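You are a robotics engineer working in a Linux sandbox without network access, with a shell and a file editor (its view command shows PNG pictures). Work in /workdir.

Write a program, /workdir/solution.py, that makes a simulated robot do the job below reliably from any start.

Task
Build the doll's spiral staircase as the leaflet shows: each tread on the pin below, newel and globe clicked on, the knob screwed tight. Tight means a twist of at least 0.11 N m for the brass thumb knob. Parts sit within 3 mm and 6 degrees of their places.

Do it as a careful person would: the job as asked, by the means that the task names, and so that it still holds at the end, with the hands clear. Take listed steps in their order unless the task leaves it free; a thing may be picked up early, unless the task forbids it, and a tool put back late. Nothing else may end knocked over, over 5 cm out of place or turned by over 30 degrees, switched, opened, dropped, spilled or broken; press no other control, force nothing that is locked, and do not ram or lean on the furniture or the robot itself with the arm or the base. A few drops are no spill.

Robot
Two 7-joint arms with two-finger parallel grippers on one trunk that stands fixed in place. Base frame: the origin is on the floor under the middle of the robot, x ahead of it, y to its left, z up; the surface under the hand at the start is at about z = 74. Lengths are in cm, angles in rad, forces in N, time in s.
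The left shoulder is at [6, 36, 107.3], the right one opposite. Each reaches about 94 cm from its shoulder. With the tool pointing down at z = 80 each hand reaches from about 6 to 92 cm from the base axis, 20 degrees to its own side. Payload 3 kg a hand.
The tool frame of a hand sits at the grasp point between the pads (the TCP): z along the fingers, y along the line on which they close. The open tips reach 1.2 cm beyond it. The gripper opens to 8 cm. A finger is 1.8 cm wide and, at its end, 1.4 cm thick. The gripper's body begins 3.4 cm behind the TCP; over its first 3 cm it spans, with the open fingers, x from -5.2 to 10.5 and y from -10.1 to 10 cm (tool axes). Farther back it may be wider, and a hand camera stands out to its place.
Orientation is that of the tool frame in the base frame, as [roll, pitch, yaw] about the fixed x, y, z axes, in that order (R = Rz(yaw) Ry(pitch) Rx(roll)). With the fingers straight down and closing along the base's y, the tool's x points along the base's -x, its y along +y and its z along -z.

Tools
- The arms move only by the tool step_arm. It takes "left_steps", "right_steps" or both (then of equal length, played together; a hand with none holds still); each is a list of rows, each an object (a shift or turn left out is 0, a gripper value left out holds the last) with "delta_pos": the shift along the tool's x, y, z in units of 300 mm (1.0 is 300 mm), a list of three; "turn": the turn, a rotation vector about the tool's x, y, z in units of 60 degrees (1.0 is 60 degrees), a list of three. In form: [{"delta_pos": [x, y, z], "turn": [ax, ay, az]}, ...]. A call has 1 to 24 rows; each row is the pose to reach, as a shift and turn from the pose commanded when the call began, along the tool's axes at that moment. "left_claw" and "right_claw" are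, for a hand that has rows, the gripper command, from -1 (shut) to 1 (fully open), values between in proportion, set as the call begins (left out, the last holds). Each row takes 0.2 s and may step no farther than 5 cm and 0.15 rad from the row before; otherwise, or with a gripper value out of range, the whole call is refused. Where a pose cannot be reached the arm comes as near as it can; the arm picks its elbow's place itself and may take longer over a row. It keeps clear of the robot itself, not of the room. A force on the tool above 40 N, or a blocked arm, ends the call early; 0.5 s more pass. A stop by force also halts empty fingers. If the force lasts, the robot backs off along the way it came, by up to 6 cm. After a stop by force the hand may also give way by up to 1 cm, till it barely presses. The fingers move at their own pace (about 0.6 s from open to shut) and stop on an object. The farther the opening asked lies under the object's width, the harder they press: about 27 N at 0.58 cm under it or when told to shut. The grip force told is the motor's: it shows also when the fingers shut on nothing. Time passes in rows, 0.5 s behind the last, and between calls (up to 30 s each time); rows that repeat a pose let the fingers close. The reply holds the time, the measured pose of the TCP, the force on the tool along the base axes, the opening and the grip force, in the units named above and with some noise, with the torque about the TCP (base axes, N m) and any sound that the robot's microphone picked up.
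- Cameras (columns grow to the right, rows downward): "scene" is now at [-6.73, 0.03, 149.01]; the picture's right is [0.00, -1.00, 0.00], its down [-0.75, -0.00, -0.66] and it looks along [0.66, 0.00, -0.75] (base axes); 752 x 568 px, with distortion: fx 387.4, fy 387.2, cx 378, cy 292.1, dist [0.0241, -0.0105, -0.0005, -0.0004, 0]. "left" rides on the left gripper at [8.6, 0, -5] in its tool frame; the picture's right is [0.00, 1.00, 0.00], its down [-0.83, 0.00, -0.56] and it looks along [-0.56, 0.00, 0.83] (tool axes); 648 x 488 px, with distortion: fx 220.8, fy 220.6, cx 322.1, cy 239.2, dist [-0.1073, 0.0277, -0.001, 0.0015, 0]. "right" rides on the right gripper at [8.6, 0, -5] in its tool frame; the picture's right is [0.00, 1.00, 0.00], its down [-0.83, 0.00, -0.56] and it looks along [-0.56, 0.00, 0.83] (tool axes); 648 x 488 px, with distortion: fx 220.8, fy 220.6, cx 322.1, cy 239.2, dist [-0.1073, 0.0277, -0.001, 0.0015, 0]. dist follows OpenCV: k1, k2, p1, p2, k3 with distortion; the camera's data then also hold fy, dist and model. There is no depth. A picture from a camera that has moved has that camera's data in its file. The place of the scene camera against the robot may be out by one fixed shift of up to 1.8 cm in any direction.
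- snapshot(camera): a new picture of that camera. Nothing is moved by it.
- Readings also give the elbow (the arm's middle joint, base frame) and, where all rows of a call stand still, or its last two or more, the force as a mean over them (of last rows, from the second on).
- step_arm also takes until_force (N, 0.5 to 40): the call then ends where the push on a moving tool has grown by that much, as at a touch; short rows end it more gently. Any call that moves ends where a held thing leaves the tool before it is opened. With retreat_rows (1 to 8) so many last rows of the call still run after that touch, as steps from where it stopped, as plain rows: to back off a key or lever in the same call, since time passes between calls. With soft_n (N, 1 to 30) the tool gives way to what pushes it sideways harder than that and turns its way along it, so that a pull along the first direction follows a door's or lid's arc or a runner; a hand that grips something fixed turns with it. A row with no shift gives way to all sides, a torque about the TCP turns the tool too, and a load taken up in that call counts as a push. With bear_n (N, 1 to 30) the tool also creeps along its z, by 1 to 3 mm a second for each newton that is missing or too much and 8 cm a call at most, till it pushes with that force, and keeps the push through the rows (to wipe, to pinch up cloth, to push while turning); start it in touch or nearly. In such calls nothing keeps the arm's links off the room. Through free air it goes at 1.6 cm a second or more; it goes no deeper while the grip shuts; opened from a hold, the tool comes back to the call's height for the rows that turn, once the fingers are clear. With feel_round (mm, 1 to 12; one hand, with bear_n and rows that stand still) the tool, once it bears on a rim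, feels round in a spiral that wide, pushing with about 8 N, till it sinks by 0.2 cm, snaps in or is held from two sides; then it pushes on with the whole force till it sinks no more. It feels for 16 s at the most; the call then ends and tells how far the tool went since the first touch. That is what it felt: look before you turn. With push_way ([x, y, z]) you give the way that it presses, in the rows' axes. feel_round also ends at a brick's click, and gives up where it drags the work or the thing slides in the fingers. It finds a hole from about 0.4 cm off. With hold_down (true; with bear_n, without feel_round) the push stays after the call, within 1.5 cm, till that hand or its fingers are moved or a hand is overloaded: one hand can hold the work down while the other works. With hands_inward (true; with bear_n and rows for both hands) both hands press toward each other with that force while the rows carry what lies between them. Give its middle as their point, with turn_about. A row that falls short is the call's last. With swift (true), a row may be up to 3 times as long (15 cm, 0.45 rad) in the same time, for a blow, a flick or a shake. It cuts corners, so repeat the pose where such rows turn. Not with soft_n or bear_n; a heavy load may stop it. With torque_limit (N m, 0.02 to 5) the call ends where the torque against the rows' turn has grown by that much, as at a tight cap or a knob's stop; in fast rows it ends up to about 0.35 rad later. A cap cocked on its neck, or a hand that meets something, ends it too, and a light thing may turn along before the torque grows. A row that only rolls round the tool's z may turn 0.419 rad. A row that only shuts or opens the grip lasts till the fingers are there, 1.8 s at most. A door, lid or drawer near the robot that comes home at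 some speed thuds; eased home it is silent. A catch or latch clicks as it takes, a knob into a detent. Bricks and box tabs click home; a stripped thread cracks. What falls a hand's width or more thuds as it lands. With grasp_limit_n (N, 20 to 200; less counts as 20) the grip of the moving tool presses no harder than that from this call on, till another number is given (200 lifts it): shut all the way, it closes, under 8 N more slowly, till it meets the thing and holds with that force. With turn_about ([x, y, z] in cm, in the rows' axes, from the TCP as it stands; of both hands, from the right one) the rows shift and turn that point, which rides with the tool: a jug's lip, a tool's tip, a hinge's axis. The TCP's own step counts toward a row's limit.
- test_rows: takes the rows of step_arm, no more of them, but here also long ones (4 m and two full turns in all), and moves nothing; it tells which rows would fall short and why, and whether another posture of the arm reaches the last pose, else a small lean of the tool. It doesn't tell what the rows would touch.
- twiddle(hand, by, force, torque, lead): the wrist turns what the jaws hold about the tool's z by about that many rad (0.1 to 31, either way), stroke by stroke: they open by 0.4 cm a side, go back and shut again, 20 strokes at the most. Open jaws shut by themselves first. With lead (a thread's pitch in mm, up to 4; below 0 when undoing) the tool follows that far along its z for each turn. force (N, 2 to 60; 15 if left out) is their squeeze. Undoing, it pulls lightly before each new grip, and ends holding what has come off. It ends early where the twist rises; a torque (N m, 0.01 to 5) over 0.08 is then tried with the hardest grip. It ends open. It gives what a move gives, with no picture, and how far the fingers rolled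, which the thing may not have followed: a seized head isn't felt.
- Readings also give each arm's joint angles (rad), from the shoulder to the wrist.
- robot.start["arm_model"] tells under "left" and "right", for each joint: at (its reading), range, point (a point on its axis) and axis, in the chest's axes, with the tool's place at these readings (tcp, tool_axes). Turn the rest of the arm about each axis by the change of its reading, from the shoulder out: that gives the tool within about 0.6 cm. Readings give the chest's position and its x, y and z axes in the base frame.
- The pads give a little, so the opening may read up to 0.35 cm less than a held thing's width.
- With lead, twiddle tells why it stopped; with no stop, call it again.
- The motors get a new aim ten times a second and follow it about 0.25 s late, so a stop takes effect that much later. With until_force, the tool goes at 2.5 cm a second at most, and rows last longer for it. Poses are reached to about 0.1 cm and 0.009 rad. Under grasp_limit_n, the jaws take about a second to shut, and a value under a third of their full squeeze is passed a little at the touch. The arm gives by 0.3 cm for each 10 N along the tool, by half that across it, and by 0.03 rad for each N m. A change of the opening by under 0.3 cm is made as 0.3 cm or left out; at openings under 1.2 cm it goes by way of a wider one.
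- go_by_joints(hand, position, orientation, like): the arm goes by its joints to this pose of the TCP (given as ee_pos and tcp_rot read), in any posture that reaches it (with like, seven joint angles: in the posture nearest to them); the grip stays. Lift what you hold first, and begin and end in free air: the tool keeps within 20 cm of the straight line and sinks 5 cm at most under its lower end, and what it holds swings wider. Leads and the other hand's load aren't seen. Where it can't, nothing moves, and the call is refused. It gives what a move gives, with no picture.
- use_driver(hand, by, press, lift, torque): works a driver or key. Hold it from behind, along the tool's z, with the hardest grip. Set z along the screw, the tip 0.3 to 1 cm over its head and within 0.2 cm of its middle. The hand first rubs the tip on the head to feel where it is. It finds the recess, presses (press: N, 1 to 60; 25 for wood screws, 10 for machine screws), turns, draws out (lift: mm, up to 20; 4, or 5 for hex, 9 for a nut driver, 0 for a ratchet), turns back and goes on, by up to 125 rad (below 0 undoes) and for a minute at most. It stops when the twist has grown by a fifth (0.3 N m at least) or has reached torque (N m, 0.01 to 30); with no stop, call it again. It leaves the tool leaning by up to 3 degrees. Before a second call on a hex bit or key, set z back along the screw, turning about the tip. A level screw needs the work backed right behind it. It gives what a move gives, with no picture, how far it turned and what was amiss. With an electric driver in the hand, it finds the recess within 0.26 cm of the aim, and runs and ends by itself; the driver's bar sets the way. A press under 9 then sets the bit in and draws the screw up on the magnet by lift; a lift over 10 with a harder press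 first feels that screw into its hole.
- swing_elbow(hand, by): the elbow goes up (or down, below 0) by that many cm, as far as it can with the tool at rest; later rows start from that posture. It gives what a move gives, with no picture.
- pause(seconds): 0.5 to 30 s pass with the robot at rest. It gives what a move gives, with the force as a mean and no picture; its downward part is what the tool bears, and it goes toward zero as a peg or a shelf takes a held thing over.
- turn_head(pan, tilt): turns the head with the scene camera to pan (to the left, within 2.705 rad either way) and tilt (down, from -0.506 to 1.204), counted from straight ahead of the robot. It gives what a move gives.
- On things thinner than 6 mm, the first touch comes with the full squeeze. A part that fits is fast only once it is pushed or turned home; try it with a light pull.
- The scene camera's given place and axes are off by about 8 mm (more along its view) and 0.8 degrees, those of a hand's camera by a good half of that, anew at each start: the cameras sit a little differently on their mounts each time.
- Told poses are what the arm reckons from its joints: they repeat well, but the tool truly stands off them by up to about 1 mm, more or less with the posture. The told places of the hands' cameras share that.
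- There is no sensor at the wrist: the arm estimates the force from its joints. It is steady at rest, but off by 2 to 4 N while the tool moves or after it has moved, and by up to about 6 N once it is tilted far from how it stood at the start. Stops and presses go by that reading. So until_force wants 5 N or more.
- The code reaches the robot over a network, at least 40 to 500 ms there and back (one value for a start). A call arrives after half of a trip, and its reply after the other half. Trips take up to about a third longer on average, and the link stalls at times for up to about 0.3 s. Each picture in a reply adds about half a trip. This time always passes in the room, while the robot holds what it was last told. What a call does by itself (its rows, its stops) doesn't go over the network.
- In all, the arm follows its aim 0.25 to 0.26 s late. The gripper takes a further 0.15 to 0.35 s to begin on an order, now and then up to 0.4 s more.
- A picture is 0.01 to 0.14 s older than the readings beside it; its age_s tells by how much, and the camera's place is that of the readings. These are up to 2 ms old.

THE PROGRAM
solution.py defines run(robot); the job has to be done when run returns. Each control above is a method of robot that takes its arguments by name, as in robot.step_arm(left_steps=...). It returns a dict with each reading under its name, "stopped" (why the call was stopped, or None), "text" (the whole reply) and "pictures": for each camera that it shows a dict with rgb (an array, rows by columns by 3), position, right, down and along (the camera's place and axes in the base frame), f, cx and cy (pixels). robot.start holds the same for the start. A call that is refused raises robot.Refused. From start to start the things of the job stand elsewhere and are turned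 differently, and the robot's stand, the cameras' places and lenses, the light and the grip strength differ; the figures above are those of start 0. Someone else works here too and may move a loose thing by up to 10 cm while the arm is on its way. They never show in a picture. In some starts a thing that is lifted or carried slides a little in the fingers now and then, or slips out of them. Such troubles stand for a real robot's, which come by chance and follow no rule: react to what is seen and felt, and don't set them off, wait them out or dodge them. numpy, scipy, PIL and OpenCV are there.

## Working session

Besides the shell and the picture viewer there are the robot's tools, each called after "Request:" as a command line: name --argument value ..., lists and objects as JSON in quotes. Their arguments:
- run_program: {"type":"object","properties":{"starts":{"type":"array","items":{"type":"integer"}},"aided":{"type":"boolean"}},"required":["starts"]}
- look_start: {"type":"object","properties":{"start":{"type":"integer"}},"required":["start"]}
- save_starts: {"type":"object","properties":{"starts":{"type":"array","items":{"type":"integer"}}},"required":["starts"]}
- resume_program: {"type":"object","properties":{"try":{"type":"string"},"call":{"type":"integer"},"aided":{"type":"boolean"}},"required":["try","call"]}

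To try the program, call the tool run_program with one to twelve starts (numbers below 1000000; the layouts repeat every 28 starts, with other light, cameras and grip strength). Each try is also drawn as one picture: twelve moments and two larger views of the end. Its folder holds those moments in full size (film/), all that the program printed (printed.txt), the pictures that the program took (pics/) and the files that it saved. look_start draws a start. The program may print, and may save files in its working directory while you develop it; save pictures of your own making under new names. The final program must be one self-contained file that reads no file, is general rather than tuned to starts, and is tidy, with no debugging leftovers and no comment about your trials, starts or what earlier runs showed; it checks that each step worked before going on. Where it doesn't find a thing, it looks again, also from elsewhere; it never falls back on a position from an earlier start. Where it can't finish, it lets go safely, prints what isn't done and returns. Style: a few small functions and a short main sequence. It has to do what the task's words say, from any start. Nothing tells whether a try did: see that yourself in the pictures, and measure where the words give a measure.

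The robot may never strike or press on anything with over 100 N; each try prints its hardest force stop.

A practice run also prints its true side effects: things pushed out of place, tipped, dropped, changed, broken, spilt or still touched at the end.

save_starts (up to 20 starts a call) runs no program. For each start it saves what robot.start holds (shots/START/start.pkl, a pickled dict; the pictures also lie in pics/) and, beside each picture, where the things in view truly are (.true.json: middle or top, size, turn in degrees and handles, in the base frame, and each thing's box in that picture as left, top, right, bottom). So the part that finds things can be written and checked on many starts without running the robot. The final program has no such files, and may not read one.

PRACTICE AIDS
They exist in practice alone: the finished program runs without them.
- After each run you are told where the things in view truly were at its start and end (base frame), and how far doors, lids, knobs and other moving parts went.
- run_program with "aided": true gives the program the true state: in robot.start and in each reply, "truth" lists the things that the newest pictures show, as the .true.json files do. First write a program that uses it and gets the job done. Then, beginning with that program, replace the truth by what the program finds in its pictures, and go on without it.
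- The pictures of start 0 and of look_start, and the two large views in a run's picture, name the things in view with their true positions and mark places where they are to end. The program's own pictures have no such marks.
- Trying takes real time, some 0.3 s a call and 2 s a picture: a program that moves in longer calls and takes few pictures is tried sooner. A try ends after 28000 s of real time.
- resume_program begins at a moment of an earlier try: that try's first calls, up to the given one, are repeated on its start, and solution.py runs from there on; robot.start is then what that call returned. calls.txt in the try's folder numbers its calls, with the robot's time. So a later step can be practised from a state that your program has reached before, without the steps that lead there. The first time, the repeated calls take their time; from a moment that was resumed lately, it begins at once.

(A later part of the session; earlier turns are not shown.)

```bash
cd /workdir; cat src/p6_arm.py src/p7_room.py src/p7s_search.py
```

```text
# ---------------------------------------------------------------- arms

EASY_POSTURE = np.array([0.0, 0.2, 0.0, 1.9, 0.0, 1.0, 0.0])
EMPTY = 0.15


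def eased(length):
    """Shares of a move that is `length` full-speed rows long, with a soft start and stop."""
    count = int(np.ceil(1.6 * length)) + 1
    return (1 - np.cos(np.linspace(0, np.pi, count + 1)[1:])) / 2


def line(start, goal, shares):
    spin = turn_vector(start[:3, :3].T @ goal[:3, :3])
    return [pose(start[:3, 3] + s * (goal[:3, 3] - start[:3, 3]), start[:3, :3] @ turn(s * spin))
            for s in shares]


def smooth_line(start, goal, pace=4.5):
    """The rows of a straight move, of at most `pace` cm each."""
    distance, angle = apart(start, goal)
    return line(start, goal, eased(max(distance / pace, angle / 8)))


def rows_from(start, path):
    steps = [inverse(start) @ goal for goal in path]
    return [{"delta_pos": (step[:3, 3] / 30).tolist(),
             "turn": (turn_vector(step[:3, :3]) / (np.pi / 3)).tolist()} for step in steps]


class Arm:
    """One arm: its readings, its kinematics, its moves and its camera."""

    def __init__(self, robot, hand):
        self.robot, self.hand = robot, hand
        self.mount, self.cast = np.zeros(6), np.ones(3)
        self.side = 1 if hand == "left" else -1
        # The part in the fingers, its pose in the tool's frame, and the opening that frees it.
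        self.load, self.held, self.wide = None, None, 8.0
        self.heard = ""
        model = robot.start["arm_model"][hand]
        chest = pose(robot.start["chest position"], np.transpose(robot.start["chest axes"]))
        self.rest, self.limits = np.array(model["at"]), np.array(model["range"])
        self.pivots = carry(chest, model["point"])
        self.hinges = unit(np.array(model["axis"]) @ chest[:3, :3].T)
        self.rest_tool = chest @ pose(model["tcp"], np.transpose(model["tool_axes"]))
        self.read(robot.start)

    def read(self, reply):
        angles = reply[self.hand + "_tcp_rot"]
        self.aim = self.pose = pose(reply[self.hand + "_ee_pos"], Rotation.from_euler("xyz", angles).as_matrix())
        self.joints = np.array(reply[self.hand + "_joint angles"])
        self.opening = reply[self.hand + "_grip_width"]
        self.heard += reply["text"].partition("heard:")[2]
        if "blocked" in (reply.get("stopped") or ""):
            raise Trouble(f"the {self.hand} arm has met something")
        if self.load and self.opening < EMPTY:
            name, self.load = self.load.model.name, None
            raise Trouble(f"the {name} has slipped out of the fingers")
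        return reply

    def call(self, control, **arguments):
        try:
            return self.read(getattr(self.robot, control)(**arguments))
        except self.robot.Refused as refusal:
            raise Trouble(f"the {self.hand} arm refused a move ({refusal})") from refusal

    def to_hold(self, target, height=0.0):
        """The tool's pose that puts the held part at, or some height over, a target."""
        return moved(target, height * UP) @ inverse(self.held)

    def height_over(self, target):
        return (self.pose @ self.held)[2, 3] - target[2, 3]

    def forward(self, joints):
        """Tool poses, and the places and axes of the joints, for rows of joint angles."""
        frame = np.tile(np.eye(4), (len(joints), 1, 1))
        pivots, hinges = [], []
        for pivot, hinge, angle in zip(self.pivots, self.hinges, (joints - self.rest).T):
            pivots.append(frame[:, :3, :3] @ pivot + frame[:, :3, 3])
            hinges.append(frame[:, :3, :3] @ hinge)
            step = np.tile(np.eye(4), (len(joints), 1, 1))
            step[:, :3, :3] = turn(angle[:, None] * hinge)
            step[:, :3, 3] = pivot - step[:, :3, :3] @ pivot
            frame = frame @ step
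        return frame @ self.rest_tool, np.stack(pivots, 1), np.stack(hinges, 1)

    def postures(self, goals):
        """Elbow-up joint angles for tool poses."""
        goals = np.reshape(goals, (-1, 4, 4))
        joints = np.tile(EASY_POSTURE, (len(goals), 1))
        towards = goals[:, :3, 3] - 20 * goals[:, :3, 2] - self.pivots[0]
        joints[:, 0] = joints[:, 2] = np.arctan2(towards[:, 1], towards[:, 0]) * self.hinges[0, 2] / 2
        for _ in range(25):
            tools, pivots, hinges = self.forward(joints)
            error = np.c_[goals[:, :3, 3] - tools[:, :3, 3], 30 * np.cross(tools[:, :3, 2], goals[:, :3, 2])]
            pointing = hinges - (hinges @ tools[:, :3, 2:3]) * tools[:, None, :3, 2]
            effect = np.concatenate([np.cross(hinges, tools[:, None, :3, 3] - pivots), 30 * pointing], 2)
            effect = effect[:, :6]
            push = np.linalg.solve(effect.transpose(0, 2, 1) @ effect + 4 * np.eye(6), error[..., None])
            step = (effect @ push)[..., 0]
            joints[:, :6] += step / np.maximum(1, 2 * np.abs(step).max(1, keepdims=True))
            joints = np.clip(joints, *self.limits.T)
            joints[:, 3] = np.maximum(joints[:, 3], 0.5)
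        tools, pivots, hinges = self.forward(joints)
        roll = np.arctan2(np.sum(np.cross(tools[:, :3, 0], goals[:, :3, 0]) * hinges[:, 6], 1),
                          np.sum(tools[:, :3, 0] * goals[:, :3, 0], 1))
        middle = self.limits[6].mean()
        joints[:, 6] = middle + np.radians(wrap(np.degrees(roll - middle)))
        return joints

    def track(self, joints, path):
        """The joint angles with which the arm follows a path from a posture: it always moves them least."""
        trail = []
        for goal in path:
            for _ in range(2):
                (at,), (pivots,), (hinges,) = self.forward(joints[None])
                effect = np.c_[np.cross(hinges, at[:3, 3] - pivots), 30 * hinges]
                error = np.r_[goal[:3, 3] - at[:3, 3], 30 * turn_vector(goal[:3, :3] @ at[:3, :3].T)]
                step = effect @ np.linalg.solve(effect.T @ effect + np.eye(6), error)
                joints = np.clip(joints + step, *self.limits.T)
            trail.append(joints)
        return np.array(trail)

    def limbs(self, joints, goals):
        """Points along the forearm and the wrist, and the reach to spare in cm, for postures that are meant for tool poses."""
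        tools, pivots, hinges = self.forward(joints)
        miss = np.linalg.norm((goals - tools)[:, :3] * [20, 20, 20, 1], axis=(1, 2))
        stretch = np.linalg.norm(self.pivots[3] - self.pivots[0]) + np.linalg.norm(self.pivots[4] - self.pivots[3])
        spare = stretch - np.linalg.norm(pivots[:, 4] - pivots[:, 0], axis=1)
        to_limit = np.minimum(joints - self.limits[:, 0], self.limits[:, 1] - joints).min(1)
        forearm = np.linspace(pivots[:, 3], pivots[:, 4], 9, axis=1)
        side_plate = forearm[:, 4:] - self.side * hinges[:, 5:6] * np.linspace(3, 7.5, 5)[:, None]
        wrist = pivots[:, 4:5] + 4.4 * self.side * np.cross(hinges[:, 5:6], hinges[:, 6:])
        return np.concatenate([forearm, side_plate, wrist], 1), np.minimum(spare, 15 * (to_limit - 0.1)) - miss

    def follow(self, path, opening=None, **options):
        """Runs through a path; the last reply tells if it was stopped."""
        if opening is not None:
            options[self.hand + "_claw"] = float(np.clip(opening / 4 - 1, -1, 1))
        for first in range(0, len(path), 23):
            chunk = path[max(first - 1, 0):first + 23]
            reply = self.call("step_arm", **{self.hand + "_steps": rows_from(self.aim, chunk)}, **options)
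            distance, angle = apart(self.pose, chunk[-1])
            if reply["stopped"] or distance > 1.0 or angle > 5:
                break
            if distance < 0.15 and angle < 0.8:
                self.aim = line(chunk[-1], self.pose, [0.25])[0]
        return reply

    def check_arrival(self, reply, goal):
        distance, angle = apart(self.pose, goal)
        if reply["stopped"] or distance > 0.5 or angle > 3:
            raise Trouble(f"the {self.hand} arm fell short on its way ({reply['stopped'] or 'out of reach'})")

    def run(self, *corners):
        """Moves straight from corner to corner, in free air."""
        legs = [leg for leg in zip((self.aim, *corners), corners) if max(apart(*leg)) > 0.2]
        if legs:
            path = [step for leg in legs for step in smooth_line(*leg)] + [corners[-1]]
            self.check_arrival(self.follow(path), corners[-1])

    def swing(self, goal, posture):
        """Goes by the joints to a pose and a posture, and tells if the robot agreed to that."""
        angles = Rotation.from_matrix(goal[:3, :3]).as_euler("xyz")
        try:
            reply = self.robot.go_by_joints(hand=self.hand, position=goal[:3, 3].tolist(),
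                                            orientation=angles.tolist(), like=posture.tolist())
        except self.robot.Refused:
            return False
        self.check_arrival(self.read(reply), goal)
        return True

    def glide(self, goal, pace=4.5, **options):
        """Moves straight, by at most `pace` cm a row."""
        return self.follow(smooth_line(self.aim, goal, pace) + [goal], **options)

    def grip(self, opening):
        return self.follow([self.aim], opening)

    def view(self):
        reply = self.robot.snapshot(camera=self.hand)
        view = View(reply["pictures"][self.hand], self.hand, self.pose, self.opening)
        return view.correct(self.mount).balance(self.cast)




# ---------------------------------------------------------------- room to move

TABLE_Z, MAT_HEIGHT = 74.0, 0.9
MAT = np.array([(-21.3, -38.8), (10.35, 38.8)])
# Middle and half size, in the tool's frame, of the gripper's body, its camera and the wrist.
BODY = [((0, 0, -7.2), (2.0, 10.2, 3.8)), ((0, 0, -9.5), (3.2, 10.2, 1.5)), ((-4.0, 0, -6.6), (1.3, 1.6, 1.8)),
        ((6.4, 0, -6.8), (4.4, 2.0, 2.2)), ((0, 0, -20), (4.6, 4.6, 9)), ((0, -6.5, -14), (3.5, 3.2, 3))]
LINK_RADIUS = 6.0
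LEAFLET_WIDTH, LEAFLET_HEIGHT, LEAFLET_LEAN = 42.0, 29.5, 30.0


class Thing:
    """A part, and where it is thought to be."""

    def __init__(self, model, at, placed=False):
        self.model, self.pose, self.placed = model, at, placed

    @property
    def cloud(self):
        return carry(self.pose, self.model.cloud)

    @property
    def middle(self):
        return carry(self.pose, self.model.middle)


def box_corners(boxes):
    signs = np.array(list(itertools.product((-1, 1), repeat=3)))
    return np.concatenate([np.array(middle) + signs * half for middle, half in boxes])


def box_gaps(tools, boxes, points):
    """For each tool pose, the least distance between boxes that ride on it and some points."""
    middles, halves = np.float32(boxes).transpose(1, 0, 2)
    gaps = []
    for at in tools:
        local = np.float32((points - at[:3, 3]) @ at[:3, :3])
        x, y, z = local.T
        local = local[(np.abs(x - 2.7) < 11.2) & (np.abs(y) < 13.3) & (z < 4.3), None]
        outside = np.maximum(np.abs(local - middles) - halves, 0)
        gaps.append(np.sqrt(np.einsum("ijk,ijk->ij", outside, outside).min(initial=9)))
    return np.array(gaps)


def ride(tools, points):
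    """Points of the tool's frame, for each of several tool poses."""
    return points @ tools[:, :3, :3].transpose(0, 2, 1) + tools[:, None, :3, 3]


class Room:
    """The robot, the base of the staircase and the parts around it."""

    def __init__(self, robot):
        self.robot = robot
        self.arms = [Arm(robot, hand) for hand in HANDS]
        self.arms[0].other, self.arms[1].other = self.arms[::-1]
        self.floor, self.leaflet, self.things, self.finished = None, None, [], []
        # Spots on the mat that are not flat.
        self.pegs = np.zeros((0, 3))
        # Scores of grasps worked out so far, and the grasps that have failed in the present step.
        self.known, self.setbacks = {}, []

    def on_floor(self, point):
        return self.floor @ shift(*point)

    def track_floor(self, views, guess=None):
        """Follows the floor, which is loose, with all that is built on it; gives the change."""
        floor = floor_near(views, self.floor if guess is None else guess)
        change = np.eye(4) if floor is None else floor @ inverse(self.floor)
        self.floor = change @ self.floor
        for thing in self.things:
            thing.pose = change @ thing.pose if thing.placed else thing.pose
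        return change

    def among(self, things):
        """The same room with other parts in it."""
        room = copy.copy(self)
        room.things = list(things)
        return room

    def level(self, points, margin=0.0):
        """The height of the table, the mat or the floor under some points, or within a margin round them."""
        flat = carry(inverse(self.floor), points)[..., :2]
        on_mat = np.all((flat > MAT[0] - margin) & (flat < MAT[1] + margin), -1)
        on_floor = np.all(np.abs(flat) < 4 * SQUARE + margin, -1)
        return self.floor[2, 3] - np.where(on_floor, 0, FLOOR_HEIGHT - MAT_HEIGHT * on_mat)

    def wall_gaps(self, points):
        """How far points are from the leaflet behind the floor, the back shelf and the side wall."""
        x, y, z = np.moveaxis(carry(inverse(self.leaflet), points), -1, 0)
        in_front = z * np.sin(np.radians(LEAFLET_LEAN)) - x * np.cos(np.radians(LEAFLET_LEAN))
        leaflet = np.maximum.reduce([in_front - 1.2, np.abs(y) - LEAFLET_WIDTH / 2 - 2, z - LEAFLET_HEIGHT])
        x, y, _ = np.moveaxis(carry(inverse(self.floor), points), -1, 0)
        return np.minimum.reduce([leaflet, 32 - x, y + 68])

    def lacks(self, model):
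        return KIT[model] - sum(thing.model is model for thing in self.things)

    def admit(self, thing):
        """Adds a part that was found, unless the kit has no more of them or its room is taken."""
        shared = [np.mean(cKDTree(other.cloud).query(thing.cloud)[0] < 0.45) for other in self.things]
        if self.lacks(thing.model) and max(shared, default=0) < 0.2:
            self.things.append(thing)

    def fixtures(self):
        """Points on the rod, the ring and the floor's rim."""
        along = np.linspace(-4, 4, 25)
        rim = np.array([point for a in along for b in (-4, 4) for point in ((a, b, 0), (b, a, 0))]) * [*SQUARE, 0]
        return carry(self.floor, np.concatenate([rim, ROD.cloud + ROD_FOOT, RING.cloud + RING_FOOT]))

    def obstacles(self, arm, skip):
        """Points on the base, the parked other hand and all parts but one."""
        clouds = [self.fixtures(), carry(self.parking(arm.other), box_corners(BODY))]
        return np.concatenate(clouds + [thing.cloud for thing in self.things if thing is not skip])

    def threaded(self, at):
        """How far down the rod a part at some pose is; 0 if it is not on it."""
        x, y, z = (inverse(self.on_floor(ROD_FOOT)) @ at)[:3, 3]
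        return max(ROD_LENGTH - z, 0) * (np.hypot(x, y) < 0.7)

    def shoulder_gaps(self, points):
        """How far points are from the foot and the shoulder of either arm."""
        distance = np.min([np.linalg.norm((points - arm.pivots[0])[..., :2], axis=-1) for arm in self.arms], 0)
< truncated lines 312-402 >
...f crossings(self):
        """Poses over the hand and over the goal between which to cross, the low and direct ones first."""
        arm, goal = self.arm, self.goal
        hanging = 1 + goal[2, 3] - carry(goal @ arm.held, arm.load.model.cloud)[:, 2].min() if arm.load else 3.0
        home = arm.pivots[0] + [45, 0, 0]
        for height in np.arange(max(self.ends[:, 2, 3].min(), TABLE_Z + 10 + hanging), TABLE_Z + 50, 4):
            for pull in (0, 0.2, 0.6):
                yield [moved(end, pull * (home - end[:3, 3]) * [1, 1, 0] + max(height - end[2, 3], 0) * UP)
                       for end in (arm.pose, goal)]

    def go(self):
        """Moves straight, or else up, across and down; across by the joints where a line would wind the arm."""
        arm, goal = self.arm, self.goal
        if self.suits(self.straight(arm.joints, arm.pose, goal), self.posture):
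            arm.run(goal)
            return True
        for over_hand, over_goal in self.crossings():
            risen = self.straight(arm.joints, arm.pose, over_hand)
            poised = None if risen is None else self.straight(self.posture, goal, over_goal)
            if poised is None:
                continue
            if self.suits(self.straight(risen, over_hand, over_goal), poised):
                arm.run(over_hand, over_goal, goal)
                return True
            stops = self.swings(risen, poised)
            if len(stops):
                arm.run(over_hand)
                if all(map(arm.swing, [*arm.forward(stops)[0][:-1], over_goal], stops)):
                    arm.run(goal)
                    return True
        return False
# ---------------------------------------------------------------- finding the loose parts

CELL, LAYER, LAYERS, BORDER = 0.3, 0.5, 14, 22
SEARCHED = ((-26, 22), (-54, 54))
LEVEL = ((0.4, 0.4, 0.05), (FIXED, FIXED, 0.15))
KIT = {LANDING: 1, TREAD: 11, TOPIARY: 1, NEWEL: 1, KNOB: 1, GLOBE: 1, COLLAR: 1}
LEANS = {TOPIARY: (0, 90), NEWEL: (0, 90), KNOB: (0, 90, 135, 40), GLOBE: (0, 90), COLLAR: (0, 90, 45)}


def resting(model, at):
    """A part turned as at some pose, set down with its middle over the origin."""
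    return moved(at, -np.r_[carry(at, model.middle)[:2], carry(at, model.points)[:, 2].min()])


def rests(model):
    """The ways in which a part can rest."""
    if model.round:
        return [resting(model, about("y", angle)) for angle in LEANS[model]]
    hull, downs = ConvexHull(model.points).equations, [-UP]
    depths = -(hull[:, :3] @ model.cloud.mean(0) + hull[:, 3])
    for normal, depth in zip(hull[:, :3], depths):
        if depth <= depths[hull[:, :3] @ normal > 0.95].min() and max(downs @ normal) < 0.95:
            downs.append(normal)
    return [resting(model, pose(axes=turn_onto(down, -UP))) for down in downs]


def attitudes(model):
    """Each rest of a part, turned every way."""
    return [about("z", angle) @ rest for rest in rests(model)
            for angle in range(0, 360, 15 if not model.round else 30 if lean(rest) > 1 else 360)]


def unhidden(view):
    """A mask of the pixels that the hand itself leaves free."""
    rows, cols = view.rgb.shape[:2]
    coarse = np.mgrid[4:cols:8, 4:rows:8].T
    clear = in_sight(view, view.eye + 30 * view.rays(coarse)).reshape(coarse.shape[:2])
    return cv2.resize(cv2.erode(np.float32(clear), None), (cols, rows))


def find_leaflet(room, views):
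    """The middle of the leaflet's foot. The pictures agree on its print only where its face really is."""
    def details(view):
        light = np.log(view.rgb.mean(2) + 20)
        fine, coarse = (cv2.GaussianBlur(light, (0, 0), blur) for blur in (1.5, 5))
        return np.tanh(5 * (fine - coarse)) * unhidden(view)

    images, step, found = list(map(details, views)), 0.5, []
    for x, yaw in itertools.product(np.arange(11, 21, 0.6), range(-14, 15, 2)):
        foot = room.floor @ shift(x, 0, -FLOOR_HEIGHT) @ about("z", yaw)
        face = foot @ about("y", LEAFLET_LEAN - 90) @ shift(x=15)
        flat = np.array([plan_view(view, image, face, (14, 42), step) for view, image in zip(views, images)])
        agreed = (flat.sum(0) ** 2 - (flat ** 2).sum(0)).sum(0)
        spans = np.convolve(agreed, np.ones(int(LEAFLET_WIDTH / step) + 3), "same")
        found.append((spans.max(), foot @ shift(y=step * spans.argmax() - 42)))
    return max(found, key=lambda entry: entry[0])[1]


def colour_volume(room, views):
    """Layers of cells over the ground, and for each colour how much each cell looks like it."""
    x, y = np.meshgrid(*(np.arange(*span, CELL) for span in SEARCHED), indexing="ij")
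    ground = carry(room.floor, np.stack([x, y, 0 * x], -1))
    ground[..., 2] = room.level(ground)
    cells = np.concatenate([ground + (layer + 0.5) * LAYER * UP for layer in range(LAYERS)])
    sums, total = dict.fromkeys(COLOURS, 0.0), 1e-5
    for view in views:
        pixels = view.project(cells)
        weight = sample(unhidden(view), pixels) / np.float32(np.sum((cells - view.eye) ** 2, -1))
        total = total + weight
        sums = {colour: sums[colour] + weight * sample(likeness(view.smooth, colour), pixels) for colour in COLOURS}
    volume = {colour: (sums[colour] / total).reshape(LAYERS, *x.shape) for colour in COLOURS}
    # Beside the mat a part may also stick out at the mat's height.
    beside = ground[..., 2] < ground[..., 2].min() + 0.1
    for values in volume.values():
        values[:-2] = np.maximum(values[:-2], values[2:] * beside)
    return cells.reshape(LAYERS, *ground.shape), volume


def resemblance(volume, model, attitude):
    """For each ground cell, how much more of the part's colours show within it than around it."""
    scores, shares = [], []
    for colour, inner in model.bulk.items():
        inner = carry(attitude, inner)
        around = (inner[:, None] + polar(0.9, np.arange(0, 360, 45))).reshape(-1, 3)
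        around = thinned(around[cKDTree(inner[:, :2]).query(around[:, :2])[0] > 0.75], 0.9)
        rows, cols = np.array(volume[colour].shape[1:]) - 2 * BORDER
        means = []
        for points in (inner, around):
            layers = np.clip(points[:, 2] // LAYER, 0, LAYERS - 1).astype(int)
            corners = np.clip(np.rint(points[:, :2] / CELL).astype(int) + BORDER, 0, 2 * BORDER)
            means.append(sum(volume[colour][layer, row:row + rows, col:col + cols]
                             for layer, (row, col) in zip(layers, corners)) / len(points))
        scores.append(means[0] - means[1])
        shares.append(len(inner))
    return np.average(scores, 0, shares)


def grounded(room, model, at):
    """A pose set down on the ground and, where it overhangs a step, also tipped over that."""
    cloud = carry(at, model.cloud)
    foot = cloud[cloud[:, 2] < cloud[:, 2].min() + 0.3]
    centre, levels = foot.mean(0), room.level(foot)
    slope = np.linalg.lstsq((foot - centre)[:, :2], levels - levels.mean(), rcond=0.1)[0]
    for tip in [np.zeros(3), np.cross([*slope, 0], UP)][:1 + (np.ptp(levels) > 0)]:
        tipped = pose(centre, turn(tip)) @ pose(-centre) @ at
        cloud = carry(tipped, model.cloud)
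        yield moved(tipped, (room.level(cloud) - cloud[:, 2]).max() * UP)


def candidates(room, ground, volume, model, ways):
    """Likely spots for a part, the likeliest first, each with its score and some rough poses."""
    scores = np.float32([resemblance(volume, model, way) for way in ways])
    best = scores.max(0) * (room.wall_gaps(ground) > 0)
    leans = np.round([lean(way) for way in ways])
    while best.max() > 0.1:
        distance = np.linalg.norm(ground - ground[np.unravel_index(best.argmax(), best.shape)], axis=2)
        near = distance < 2.6
        local = scores[:, near]
        ranked = np.argsort(-local.max(1))[:len(ways) if model.round else 16]
        chosen = [k for angle in np.unique(leans) for k in ranked[leans[ranked] == angle][:4]]
        rough = [pose(ground[near][local[k].argmax()], room.floor[:3, :3]) @ ways[k] for k in chosen]
        yield best.max(), [at for guess in rough for at in grounded(room, model, guess)]
        best[distance < (2.6 if model.round else 4.5)] = 0


def best_of(views, model, guesses, reaches):
    return max([fit(views, model, guess, (0.8, 0.3), reaches) for guess in guesses], key=lambda found: found[1])


def best_attitude(views, model, at):
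    """Which way a small part lies. Its outline hardly tells, so each edge of a hole or a tip counts."""
    def evidence(weights):
        return np.sum(weights - 0.3)

    centre = model.cloud.mean(0)
    turns = [about("z", facing) @ about("y", angle) for angle in range(0, 181, 30)
             for facing in range(0, 360, 30 if angle % 180 else 360)]
    found = [fit(views, model, pose(carry(at, centre)) @ turned @ pose(-centre), (0.5, 0.3 if lean(turned) else FIXED),
                 (6, 4, 3, 2), evidence) for turned in turns]
    best, _ = max(found, key=lambda entry: entry[1] + 4 * len(views) * (lean(entry[0]) < 1))
    # The collar is alike at both ends; the globe and the knob cannot rest on their tops.
    if best[:3, 2] @ (UP + at[:3, 2]) < 0 if model is COLLAR else lean(best) > (120 if model is GLOBE else 155):
        best = best @ pose(2 * centre) @ about("x", 180)
    return aligned(at, best)


def best_fit(room, views, model, guesses):
    """The best outline fit from several rough poses; a part that stands flat is set level."""
    middle = carry(guesses[0], model.middle[None])
    views = [view for view in views if in_sight(view, middle)[0]]
    views = sorted(views, key=lambda view: np.linalg.norm(view.eye - middle))[:7]
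    at, quality = best_of(views[:4], model, guesses, WIDE[1:5])
    if model in SMALL and quality > GOOD_FIT / 2:
        at = best_attitude(views[:5], model, at)
    # The balusters can also match one place too far round.
    angles = (0,) if model.round else (-7, 0, 7)
    at, quality = best_of(views, model, [at @ about("z", angle) for angle in angles], WIDE[2:])
    flat, *overhanging = grounded(room, model, pose(at[:3, 3]) @ about("z", heading(at)))
    if lean(at) < (5 if overhanging else 20) and apart(at, flat)[0] < 0.6:
        return fit(views, model, flat, LEVEL, WIDE[2:])
    return at, quality


def find_parts(room, views):
    """Adds to the room's things the parts of the kit that it lacks, as far as the views show them."""
    cells, colours = colour_volume(room, views)
    for fallen in (False, False, True):
        known = np.concatenate([room.fixtures()] + [thing.cloud for thing in room.things])
        free = cKDTree(known).query(cells, distance_upper_bound=1.2)[0] > 1.2
        volume = {colour: np.pad(values * free, [(0, 0)] + [(BORDER, BORDER)] * 2, "edge") for colour, values in colours.items()}
        offers = []
        for model in filter(room.lacks, KIT):
            ways = [way for way in attitudes(model) if fallen or model.round or lean(way) < 1]
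            spots = candidates(room, cells[0] - LAYER / 2 * UP, volume, model, ways)
            for score, guesses in itertools.islice(spots, room.lacks(model) + 3):
                at, quality = best_fit(room, views, model, guesses)
                offers += [(quality + score / 2, Thing(model, at))] * int(quality > GOOD_FIT)
        for _, thing in sorted(offers, key=lambda offer: -offer[0]):
            room.admit(thing)


# Where the hand cameras look from, in the floor's frame and mirrored for the right hand: x, y, z, facing, tilt.
LOOKOUTS = [(-25, 38, 24, 180, 0), (-12, 38, 24, 180, 0), (-2, 32, 24, 180, 0), (-12, 19, 24, 180, 0),
            (-25, 19, 24, 180, 0), (-28, 2, 22, 180, 0), (-18, 4, 21, 170, 0), (-18, 0, 34, 180, 25),
            (-6, 18, 34, 110, 30), (-2, 21, 21, 95, 5)]
MORE_LOOKOUTS = [(-30, 48, 22, 170, 10), (-16, 50, 22, 170, 10), (-3, 46, 22, 170, 0), (2, 36, 22, 110, 15),
                 (-14, 30, 22, 150, 25), (-22, 26, 20, 120, 25), (-24, 8, 19, 180, 20), (-8, 10, 34, 180, 15)]


def survey(room, lookouts):
    """Pictures from those lookouts that each hand can reach."""
    views = []
    for arm in room.arms:
        room.park(arm.other)
        arm.grip(8)
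        for x, y, z, facing, tilt in lookouts:
            goal = room.floor @ tool((x, arm.side * y, z), arm.side * facing, tilt) @ shift(*-CAMERA)
            if np.min(room.margins(arm, [goal], 8)) > 2.5 and room.reach(arm, goal):
                views.append(arm.view())
    return views


def take_stock(room, views, place=None):
    """Finds all the loose parts anew; one may be on its way into a place."""
    for more in ([], MORE_LOOKOUTS):
        views = views + survey(room, more) if more else views
        room.things = [thing for thing in room.things if thing.placed]
        if place:
            at, quality = best_fit(room, views, place.model, place.on_the_way())
            if quality > GOOD_FIT + 0.05 and np.linalg.norm((at - place.pose)[:2, 3]) < 0.6:
                room.admit(Thing(place.model, at))
        find_parts(room, views)
        if not any(map(room.lacks, KIT)):
            break


def look_again(room, place):
    """Finds the floor and the loose parts anew."""
    views = survey(room, LOOKOUTS)
    if floor_near(views, room.floor) is None:
        room.track_floor(views, max((spot_floor(view, TABLE_Z) for view in views), key=lambda found: found[0])[1])
    room.track_floor(views)
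    take_stock(room, views, place)


def find_floor(room):
    """Draws the hands back and finds the floor roughly, turning the head if need be."""
    for arm in room.arms:
        raised = moved(arm.pose, max(TABLE_Z + 34 - arm.pose[2, 3], 0) * UP)
        arm.run(raised, tool((52, 42 * arm.side, TABLE_Z + 34), 180))
    for pan in (0.0, 0.5, -0.5):
        room.robot.turn_head(pan=pan, tilt=0.85)
        score, floor = spot_floor(View(room.robot.snapshot(camera="scene")["pictures"]["scene"]), TABLE_Z)
        if score > 0.3:
            return floor
    raise Trouble("the chequered floor is not in sight")


def get_bearings(room):
    """Finds the floor, calibrates the hand cameras on it, and finds the leaflet and the parts."""
    room.floor = find_floor(room)
    # Until it is measured, the leaflet is taken to stand right behind the floor.
    room.leaflet = room.on_floor((11, 0, -FLOOR_HEIGHT))
    views = survey(room, LOOKOUTS)
    try:
        room.floor, mounts = calibrate(views, TABLE_Z)
    except Trouble:
        views += survey(room, MORE_LOOKOUTS)
        room.floor, mounts = calibrate(views, TABLE_Z)
    for arm in room.arms:
        own = [view for view in views if view.hand == arm.hand]
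        arm.mount, arm.cast = mounts[arm.hand], colour_cast(own, room.floor)
        for view in own:
            view.balance(arm.cast)
    room.leaflet = find_leaflet(room, views)
    take_stock(room, views)
    # The newel comes standing on a peg.
    room.pegs = np.reshape([thing.pose[:3, 3] for thing in room.things if thing.model is NEWEL], (-1, 3))
```

```bash
cd /workdir; cat src/p8_plan.py
```

```text
# ---------------------------------------------------------------- choosing a grasp

LOOK_HEIGHT = 7.0
SPINS = np.array([about("z", angle) for angle in range(0, 360, 10)])
CLICKING, FASTENED = (NEWEL, GLOBE), (NEWEL, GLOBE, KNOB)
# Scores of a grasp: about the gap round the hand in cm, and up to 1 more for reach to spare.
FAIR, SCANT, AMPLE = 0.9, 1.2, 2.1


class Grasp:
    """Where the tool sits on a part, how wide the part is there, and how unwelcome that hold is."""

    def __init__(self, kind, site, tilt, back, width, cost):
        self.pose = site @ tool((0, 0, 0), 0, tilt) @ shift(z=-back)
        self.kind, self.tilt, self.width, self.cost = kind, tilt, width, cost
        self.opening = width + 1.7


def rail_site(degrees):
    return about("z", degrees) @ shift(RAIL_RADIUS - 0.05, 0, rail_height(min(degrees, 30)) - 0.1)


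def rail_grasps(degrees):
    return [Grasp("rail", rail_site(degrees) @ about("z", facing), tilt, 0.0, 0.36, abs(tilt - 35) / 150)
            for facing in (-90, 90) for tilt in (-55, -45, -30, -15, 0, 15, 30, 45, 55, 65)]


def hub_grasps(degrees):
    square = [Grasp("hub", about("z", degrees + facing) @ shift(z=1.1), tilt, 0.6, 1.84, 0.8)
              for facing in (0, 180) for tilt in range(-60, 61, 20)]
    return square + [Grasp("hub", about("z", degrees + facing) @ shift(z=1.4), tilt, 0.6, 1.84, 1.2 + abs(tilt) / 200)
                     for facing in range(30, 360, 30) if facing != 180 for tilt in (-25, 0, 25, 45)]


def fallen_grasps(*angles):
    """Grasps for a stair that has fallen over: along its railing, on its board, or on its hub from below."""
    middle = about("z", np.mean(angles))
    railing = [Grasp("railing", rail_site(angle) @ about("z", facing), tilt, 0.0, 0.36, 0.9 + min(abs(tilt), 90) / 120)
               for angle in angles for facing in (-90, 90) for tilt in (-120, -90, -60, -45, 45, 55, 65, 72, 80, 90, 120)]
    board = [Grasp("board", middle @ shift(3.6, 0, 0.25) @ about("x", side), tilt, 0.5, 0.5, 1.6)
             for side in (-90, 90) for tilt in range(0, 360, 30)]
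    return railing + board + [Grasp("hub", middle @ shift(z=0.8) @ about("z", facing), tilt, 0.5, 1.84, 1.6)
                              for facing in (0, 180) for tilt in range(80, 290, 25)]


def waist_grasps(width, *holds, tilts=range(-90, 91, 15)):
    """Grasps across a turned part; each hold is a height on its axis and how far short of that the tool stays."""
    return [Grasp("waist", shift(z=height), tilt, back, width, min(abs(tilt) / 50, 0.6 + abs(tilt) / 150) + back / 2)
            for tilt in tilts for height, back in holds]


GRASPS = {TREAD: rail_grasps(22.5) + hub_grasps(15) + fallen_grasps(8, 22),
          LANDING: rail_grasps(22.5) + rail_grasps(37.5) + hub_grasps(30) + fallen_grasps(8, 22, 30, 38, 52),
          TOPIARY: waist_grasps(2.36, (2.9, 0), (2.9, 0.7)),
          NEWEL: waist_grasps(1.22, (4.1, 0), (4.1, 0.8), tilts=range(-30, 31, 15))
          + waist_grasps(1.22, (4.3, 0.85), tilts=(-90, -75, 75, 90)),
          GLOBE: waist_grasps(1.74, (0.95, 0.5), (0.95, 0.8)) + waist_grasps(1.74, (0.35, 0.95), tilts=(-67, -60, 75)),
          COLLAR: waist_grasps(1.76, (1.0, 0.5), (1.0, 0.8), (1.5, 0.4)),
          KNOB: waist_grasps(2.42, (0.85, 0.55), (1.15, 0.78)) + waist_grasps(2.42, (0.85, 0.5), tilts=(-120, 120))
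          + [Grasp("waist", shift(z=2.0), tilt, 0.05, 2.42, 1.2) for tilt in (-25, 35, 42)]}
GRASPS = {model: sorted(grasps, key=lambda grasp: grasp.cost) for model, grasps in GRASPS.items()}


def all_grasps(room, thing):
    """A part's grasps; a small one can also be plucked from straight above, off centre, however it lies."""
    if thing.model in SMALL and thing not in room.known:
        points = thing.model.points
        centre = pose(points.mean(0), thing.pose[:3, :3].T @ room.floor[:3, :3])
        sites = [centre @ about("z", angle) for angle in range(0, 360, 15)]
        widths = [np.ptp(points @ site[:3, 1]) for site in sites]
        room.known[thing] = [Grasp("top", site @ shift(aside), 0, 0.6, width, 1.6 + abs(aside) / 3)
                             for aside in (0, -0.45, 0.45) for site, width in zip(sites, widths)
                             if width < 1.17 * min(widths)]
    return GRASPS[thing.model] + room.known.get(thing, [])


def backed(at, distance):
    """A tool's pose drawn between up and back, the way that open fingers slide off a part."""
    return moved(at, distance * unit(UP - at[2, 1] * at[:3, 1] - 0.5 * at[:3, 2]))


def ease(room, arm, thing, grasp, at, rise=0.0):
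    """How roomy a grasp is on a part at a pose, and that pose, turned as suits best if the part is round.

    The hand must also be free while it lifts the part by `rise`.
    """
    others = room.among(other for other in room.things if other is not thing)
    key = (arm, grasp, at.tobytes(), rise, *others.things)
    if key in room.known:
        return room.known[key]
    options = at @ SPINS[:len(SPINS) if thing.model.round else 1]
    options = options[room.ground_gaps(options @ grasp.pose, grasp.opening) > 0.35]
    if not len(options):
        return room.known.setdefault(key, (-np.inf, at))
    tools = options @ grasp.pose
    stages = [backed(t, height) for height in (0, 3, LOOK_HEIGHT) for t in tools]
    stages += [moved(t, height * UP) for height in np.arange(rise, 2, -4) for t in tools]
    margins = others.margins(arm, stages, grasp.opening, Thing(thing.model, at))
    margins = np.reshape(margins, (2, -1, len(options)))
    # A hand that draws back from a place need not get all the way up.
    margins[1, 2] += 2 * (rise > 0)
    gap, spare = margins.min(1)
    score = np.minimum(gap, 1.5) + np.minimum(spare, 6) / 6 + 0.05 * np.minimum(gap, 3) + 0.01 * np.minimum(spare, 15)
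    score -= 0.04 * max(-arm.side * at[1, 3] - 13, 0)
    score[(gap < 0.35) | (spare < 0.5)] = -np.inf
    return room.known.setdefault(key, (score.max(), options[score.argmax()]))


class Plan:
    """One arm taking one part from its start to a target."""

    def __init__(self, score, arm, thing, grasp, start, place, target):
        self.score, self.arm, self.thing, self.grasp = score, arm, thing, grasp
        self.start, self.place, self.target = start, place, target


def score_of(plan):
    return plan.score if plan else -np.inf


class Place:
    """Where on the floor a part is to go, the pin, ring or rod that guides it there, and the grasps that suit."""

    def __init__(self, room, model, seat, guide, grasps):
        self.room, self.model, self.seat, self.guide, self.grasps = room, model, seat, guide, grasps
        self.rise = carry(guide.pose, guide.model.points)[:, 2].max() - seat[2, 3] if guide else 0.0

    @property
    def pose(self):
        return self.room.floor @ self.seat

    def loose(self):
        """The parts that could go here."""
        return [thing for thing in self.room.things if thing.model is self.model and not thing.placed]

    def is_filled(self):
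        """Whether a part sits here; a loose one that only has to rest here then counts as placed."""
        for thing in self.room.things:
            distance, angle = apart(thing.pose, self.pose)
            seated = distance < 0.45 and (lean(thing.pose) if self.model.round else angle) < 5
            if thing.model is self.model and (thing.placed if self.model in FASTENED else seated):
                thing.placed = True
                return True
        return False

    def on_the_way(self):
        """Rough poses of a part that was lost on its way down into this place."""
        return [self.pose @ shift(z=height) @ about("z", angle) for height in np.arange(0, self.rise, 0.8)
                for angle in ((0,) if self.model.round else (0, -12, 12))]

    def plan(self, things):
        """The roomiest way to bring one of some like parts here, if there is any."""
        best = None
        for grasp, arm in itertools.product(self.grasps, self.room.arms):
            if best and best.score > 2.5 - grasp.cost:
                break
            for thing in things:
                at_start, start = ease(self.room, arm, thing, grasp, thing.pose, self.room.threaded(thing.pose))
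                if 0.9 * at_start + 0.28 - grasp.cost > score_of(best):
                    at_target, target = ease(self.room, arm, things[0], grasp, self.pose, self.rise + 1)
                    score = 0.8 * min(at_start, at_target) + 0.1 * (at_start + at_target) - grasp.cost
                    score -= 0.4 * self.room.setbacks.count((arm, grasp))
                    if score > score_of(best):
                        best = Plan(score, arm, thing, grasp, start, self, target)
        return best


def open_spots(room, model, count):
    """Some well-spaced spots on the mat with room for a part, the emptiest first."""
    spots = carry(room.floor, [(x, y, MAT_HEIGHT - FLOOR_HEIGHT) for x in (-15.5, -11, -6, 0)
                               for y in range(-30, 31, 3) if x < -15 or abs(y) > 17])
    loads = [arm.load for arm in room.arms]
    taken = np.concatenate([room.fixtures(), room.pegs] + [thing.cloud for thing in room.things if thing not in loads])
    space = cKDTree(taken[:, :2]).query(spots[:, :2])[0]
    chosen = []
    for index in np.argsort(-np.minimum(space, 13) + 0.03 * np.abs(spots[:, 1] - room.floor[1, 3])):
        spaced = all(np.linalg.norm(spots[index] - spot) > 10 for spot in chosen)
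        if spaced and space[index] > (3.5 if model.round else 5.5):
            chosen.append(spots[index])
    return chosen[:count]


def mat_poses(room, model, count, rest=None):
    """Poses for a part at some open spots, turned every way; upright, unless another rest is given."""
    rest = shift(*-model.middle[:2]) if rest is None else rest
    angles = range(0, 360, 360 if model.round and lean(rest) < 1 else 45)
    return [pose(spot) @ about("z", angle) @ rest for spot in open_spots(room, model, count) for angle in angles]


def plan_to(room, things, at):
    """A way to bring one of some like parts to a pose on the mat."""
    return Place(room, things[0].model, inverse(room.floor) @ at, None, all_grasps(room, things[0])).plan(things)


def plan_stopover(room, things, onward, poses):
    """A way to set one of some like parts down on the mat, at one of some poses that `onward` scores well."""
    if all(best_grasp(room, thing, thing.pose, all_grasps(room, thing), ample=-1.4)[1] is None for thing in things):
        return None
    best, ranked = None, sorted([(onward(Thing(things[0].model, at)), at) for at in poses], key=lambda spot: -spot[0])
    for rank, (score, at) in enumerate(ranked):
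        if score <= score_of(best) or best and rank >= 8:
            break
        plan = plan_to(room, things, at)
        if plan:
            plan.score = min(plan.score + 0.5, score)
            best = max(best, plan, key=score_of)
    return best


def plan_way(room, things, place):
    """The best way to bring one of some like parts to a place: directly, or by a stopover on the mat."""
    direct = place.plan(things)
    if score_of(direct) > FAIR:
        return direct
    stopover = plan_stopover(room, things, lambda stood: score_of(place.plan([stood])), mat_poses(room, place.model, 4))
    return stopover if score_of(stopover) > score_of(direct) + 0.3 else direct


def best_grasp(room, thing, at, grasps, rise=0.0, ample=2.5):
    """The score of the roomiest grasp on a part at a pose, or of an ample one, and the tool's pose for it."""
    best = -1.5, None
    for grasp, arm in itertools.product(grasps, room.arms):
        if best[0] < min(ample, 2.5 - grasp.cost):
            score, turned = ease(room, arm, thing, grasp, at, rise)
            best = (score - grasp.cost, turned @ grasp.pose) if score - grasp.cost > best[0] else best
    return best


def access(room, thing):
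    """How roomy it will be to pick a part up once the staircase stands, up to a score that is ample."""
    grasps, ample = [grasp for grasp in GRASPS[thing.model] if grasp.cost < 0.9], AMPLE - 0.5 * thing.model.round
    return min(best_grasp(room.among(room.finished), thing, thing.pose, grasps, 0, ample)[0], ample)


def hand_gap(hands, thing):
    """How far a part is from a hand on its way down to some poses."""
    stages = [backed(hand, height) for hand in hands for height in (0, 3, LOOK_HEIGHT)]
    return box_gaps(stages, BODY + finger_boxes(4), thing.cloud).min(initial=3)


def plan_aside(room, thing, hands=()):
    """A way to move a part to a spot where it will be easy to get at, and clear of some poses of a hand."""
    def roomy(stood):
        return access(room, stood) if hand_gap(hands, stood) > 2 and access(room, stood) > SCANT + 0.2 else -np.inf

    return plan_stopover(room, [thing], roomy, mat_poses(room, thing.model, 6))


def plan_clearing(room, place):
    """A way to move aside a loose part that badly hampers the hand, at a place or at the part that goes there."""
    bare = room.among(thing for thing in room.things if thing.placed)
    for thing in place.loose():
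        direct = Place(bare, place.model, place.seat, place.guide, place.grasps).plan([thing])
        ends = [(thing, place.pose, [direct.grasp] if direct else place.grasps, place.rise + 1),
                (thing, thing.pose, [direct.grasp] if direct else all_grasps(room, thing))]
        ideal = [best_grasp(bare, *end) for end in ends]
        cramped = [hand for end, (score, hand) in zip(ends, ideal)
                   if best_grasp(room, *end, ample=SCANT)[0] < min(score - 0.4, SCANT)]
        others = [other for other in room.things if not other.placed and other is not thing]
        for other in sorted(others, key=lambda other: hand_gap(cramped, other)):
            if hand_gap(cramped, other) < 1.5:
                plan = plan_aside(room, other, [hand for _, hand in ideal if hand is not None])
                if plan:
                    return plan
    return None


def plan_roll(room, thing, place):
    """A way to stand a fallen part up anyhow, or else to lay it at an open spot from which it can go on."""
    def onward(laid):
        return max(map(score_of, [place.plan([laid])] + [plan_to(room, [laid], at) for at in standing[:8]]))

    # The hand cannot turn the knob all the way up, but from a slant it rights itself.
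    model = thing.model
    standing = mat_poses(room, model, 3, resting(model, about("y", 35)) if model is KNOB else None)
    on_its_side = [rest for rest in rests(model) if 60 < lean(rest) < 110 and rest[2, 3] < 1.5]
    lying = [at for rest in on_its_side + [resting(model, thing.pose)] for at in mat_poses(room, model, 2, rest)]
    return plan_stopover(room, [thing], lambda stood: AMPLE, standing) or plan_stopover(room, [thing], onward, lying)


def plan_rescue(room, place):
    """A way to move aside a stair that has fallen, or a part that is needed late and would be shut in by then."""
    for thing in room.things:
        if thing.placed or room.threaded(thing.pose):
            continue
        in_the_way = np.linalg.norm((thing.cloud - room.on_floor(ROD_FOOT)[:3, 3])[:, :2], axis=1).min() < 8
        fallen = not thing.model.round and (lean(thing.pose) > 60 or in_the_way)
        late = thing.model in (LANDING, COLLAR, KNOB) and thing.model is not place.model
        if fallen or late and access(room, thing) < SCANT:
            aside = plan_aside(room, thing)
            if score_of(aside) > (0 if fallen else max(access(room, thing), -1) + 0.6):
                return aside
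    return None


def choose(room, place):
    """The next move toward filling a place; of like parts, those that will be hard to get at go first."""
    loose = place.loose()
    if not loose:
        raise Trouble(f"no loose {place.model.name} is in sight")
    room.known.clear()
    threaded = [thing for thing in loose if room.threaded(thing.pose)]
    plan = threaded and plan_way(room, threaded, place) or plan_rescue(room, place)
    if plan:
        return plan
    for low, high in ((-np.inf, SCANT), (SCANT, AMPLE), (AMPLE, np.inf)):
        things = [thing for thing in loose if low <= access(room, thing) < high]
        if things and score_of(plan) < FAIR:
            plan = max(plan, plan_way(room, things, place), key=score_of)
    if score_of(plan) < FAIR:
        plan = plan_clearing(room, place) or plan
    for thing in loose:
        if not plan and lean(thing.pose) > 20:
            plan = plan_roll(room, thing, place)
    if not plan:
        raise Trouble(f"the fingers cannot get at the {place.model.name}")
    return plan
```

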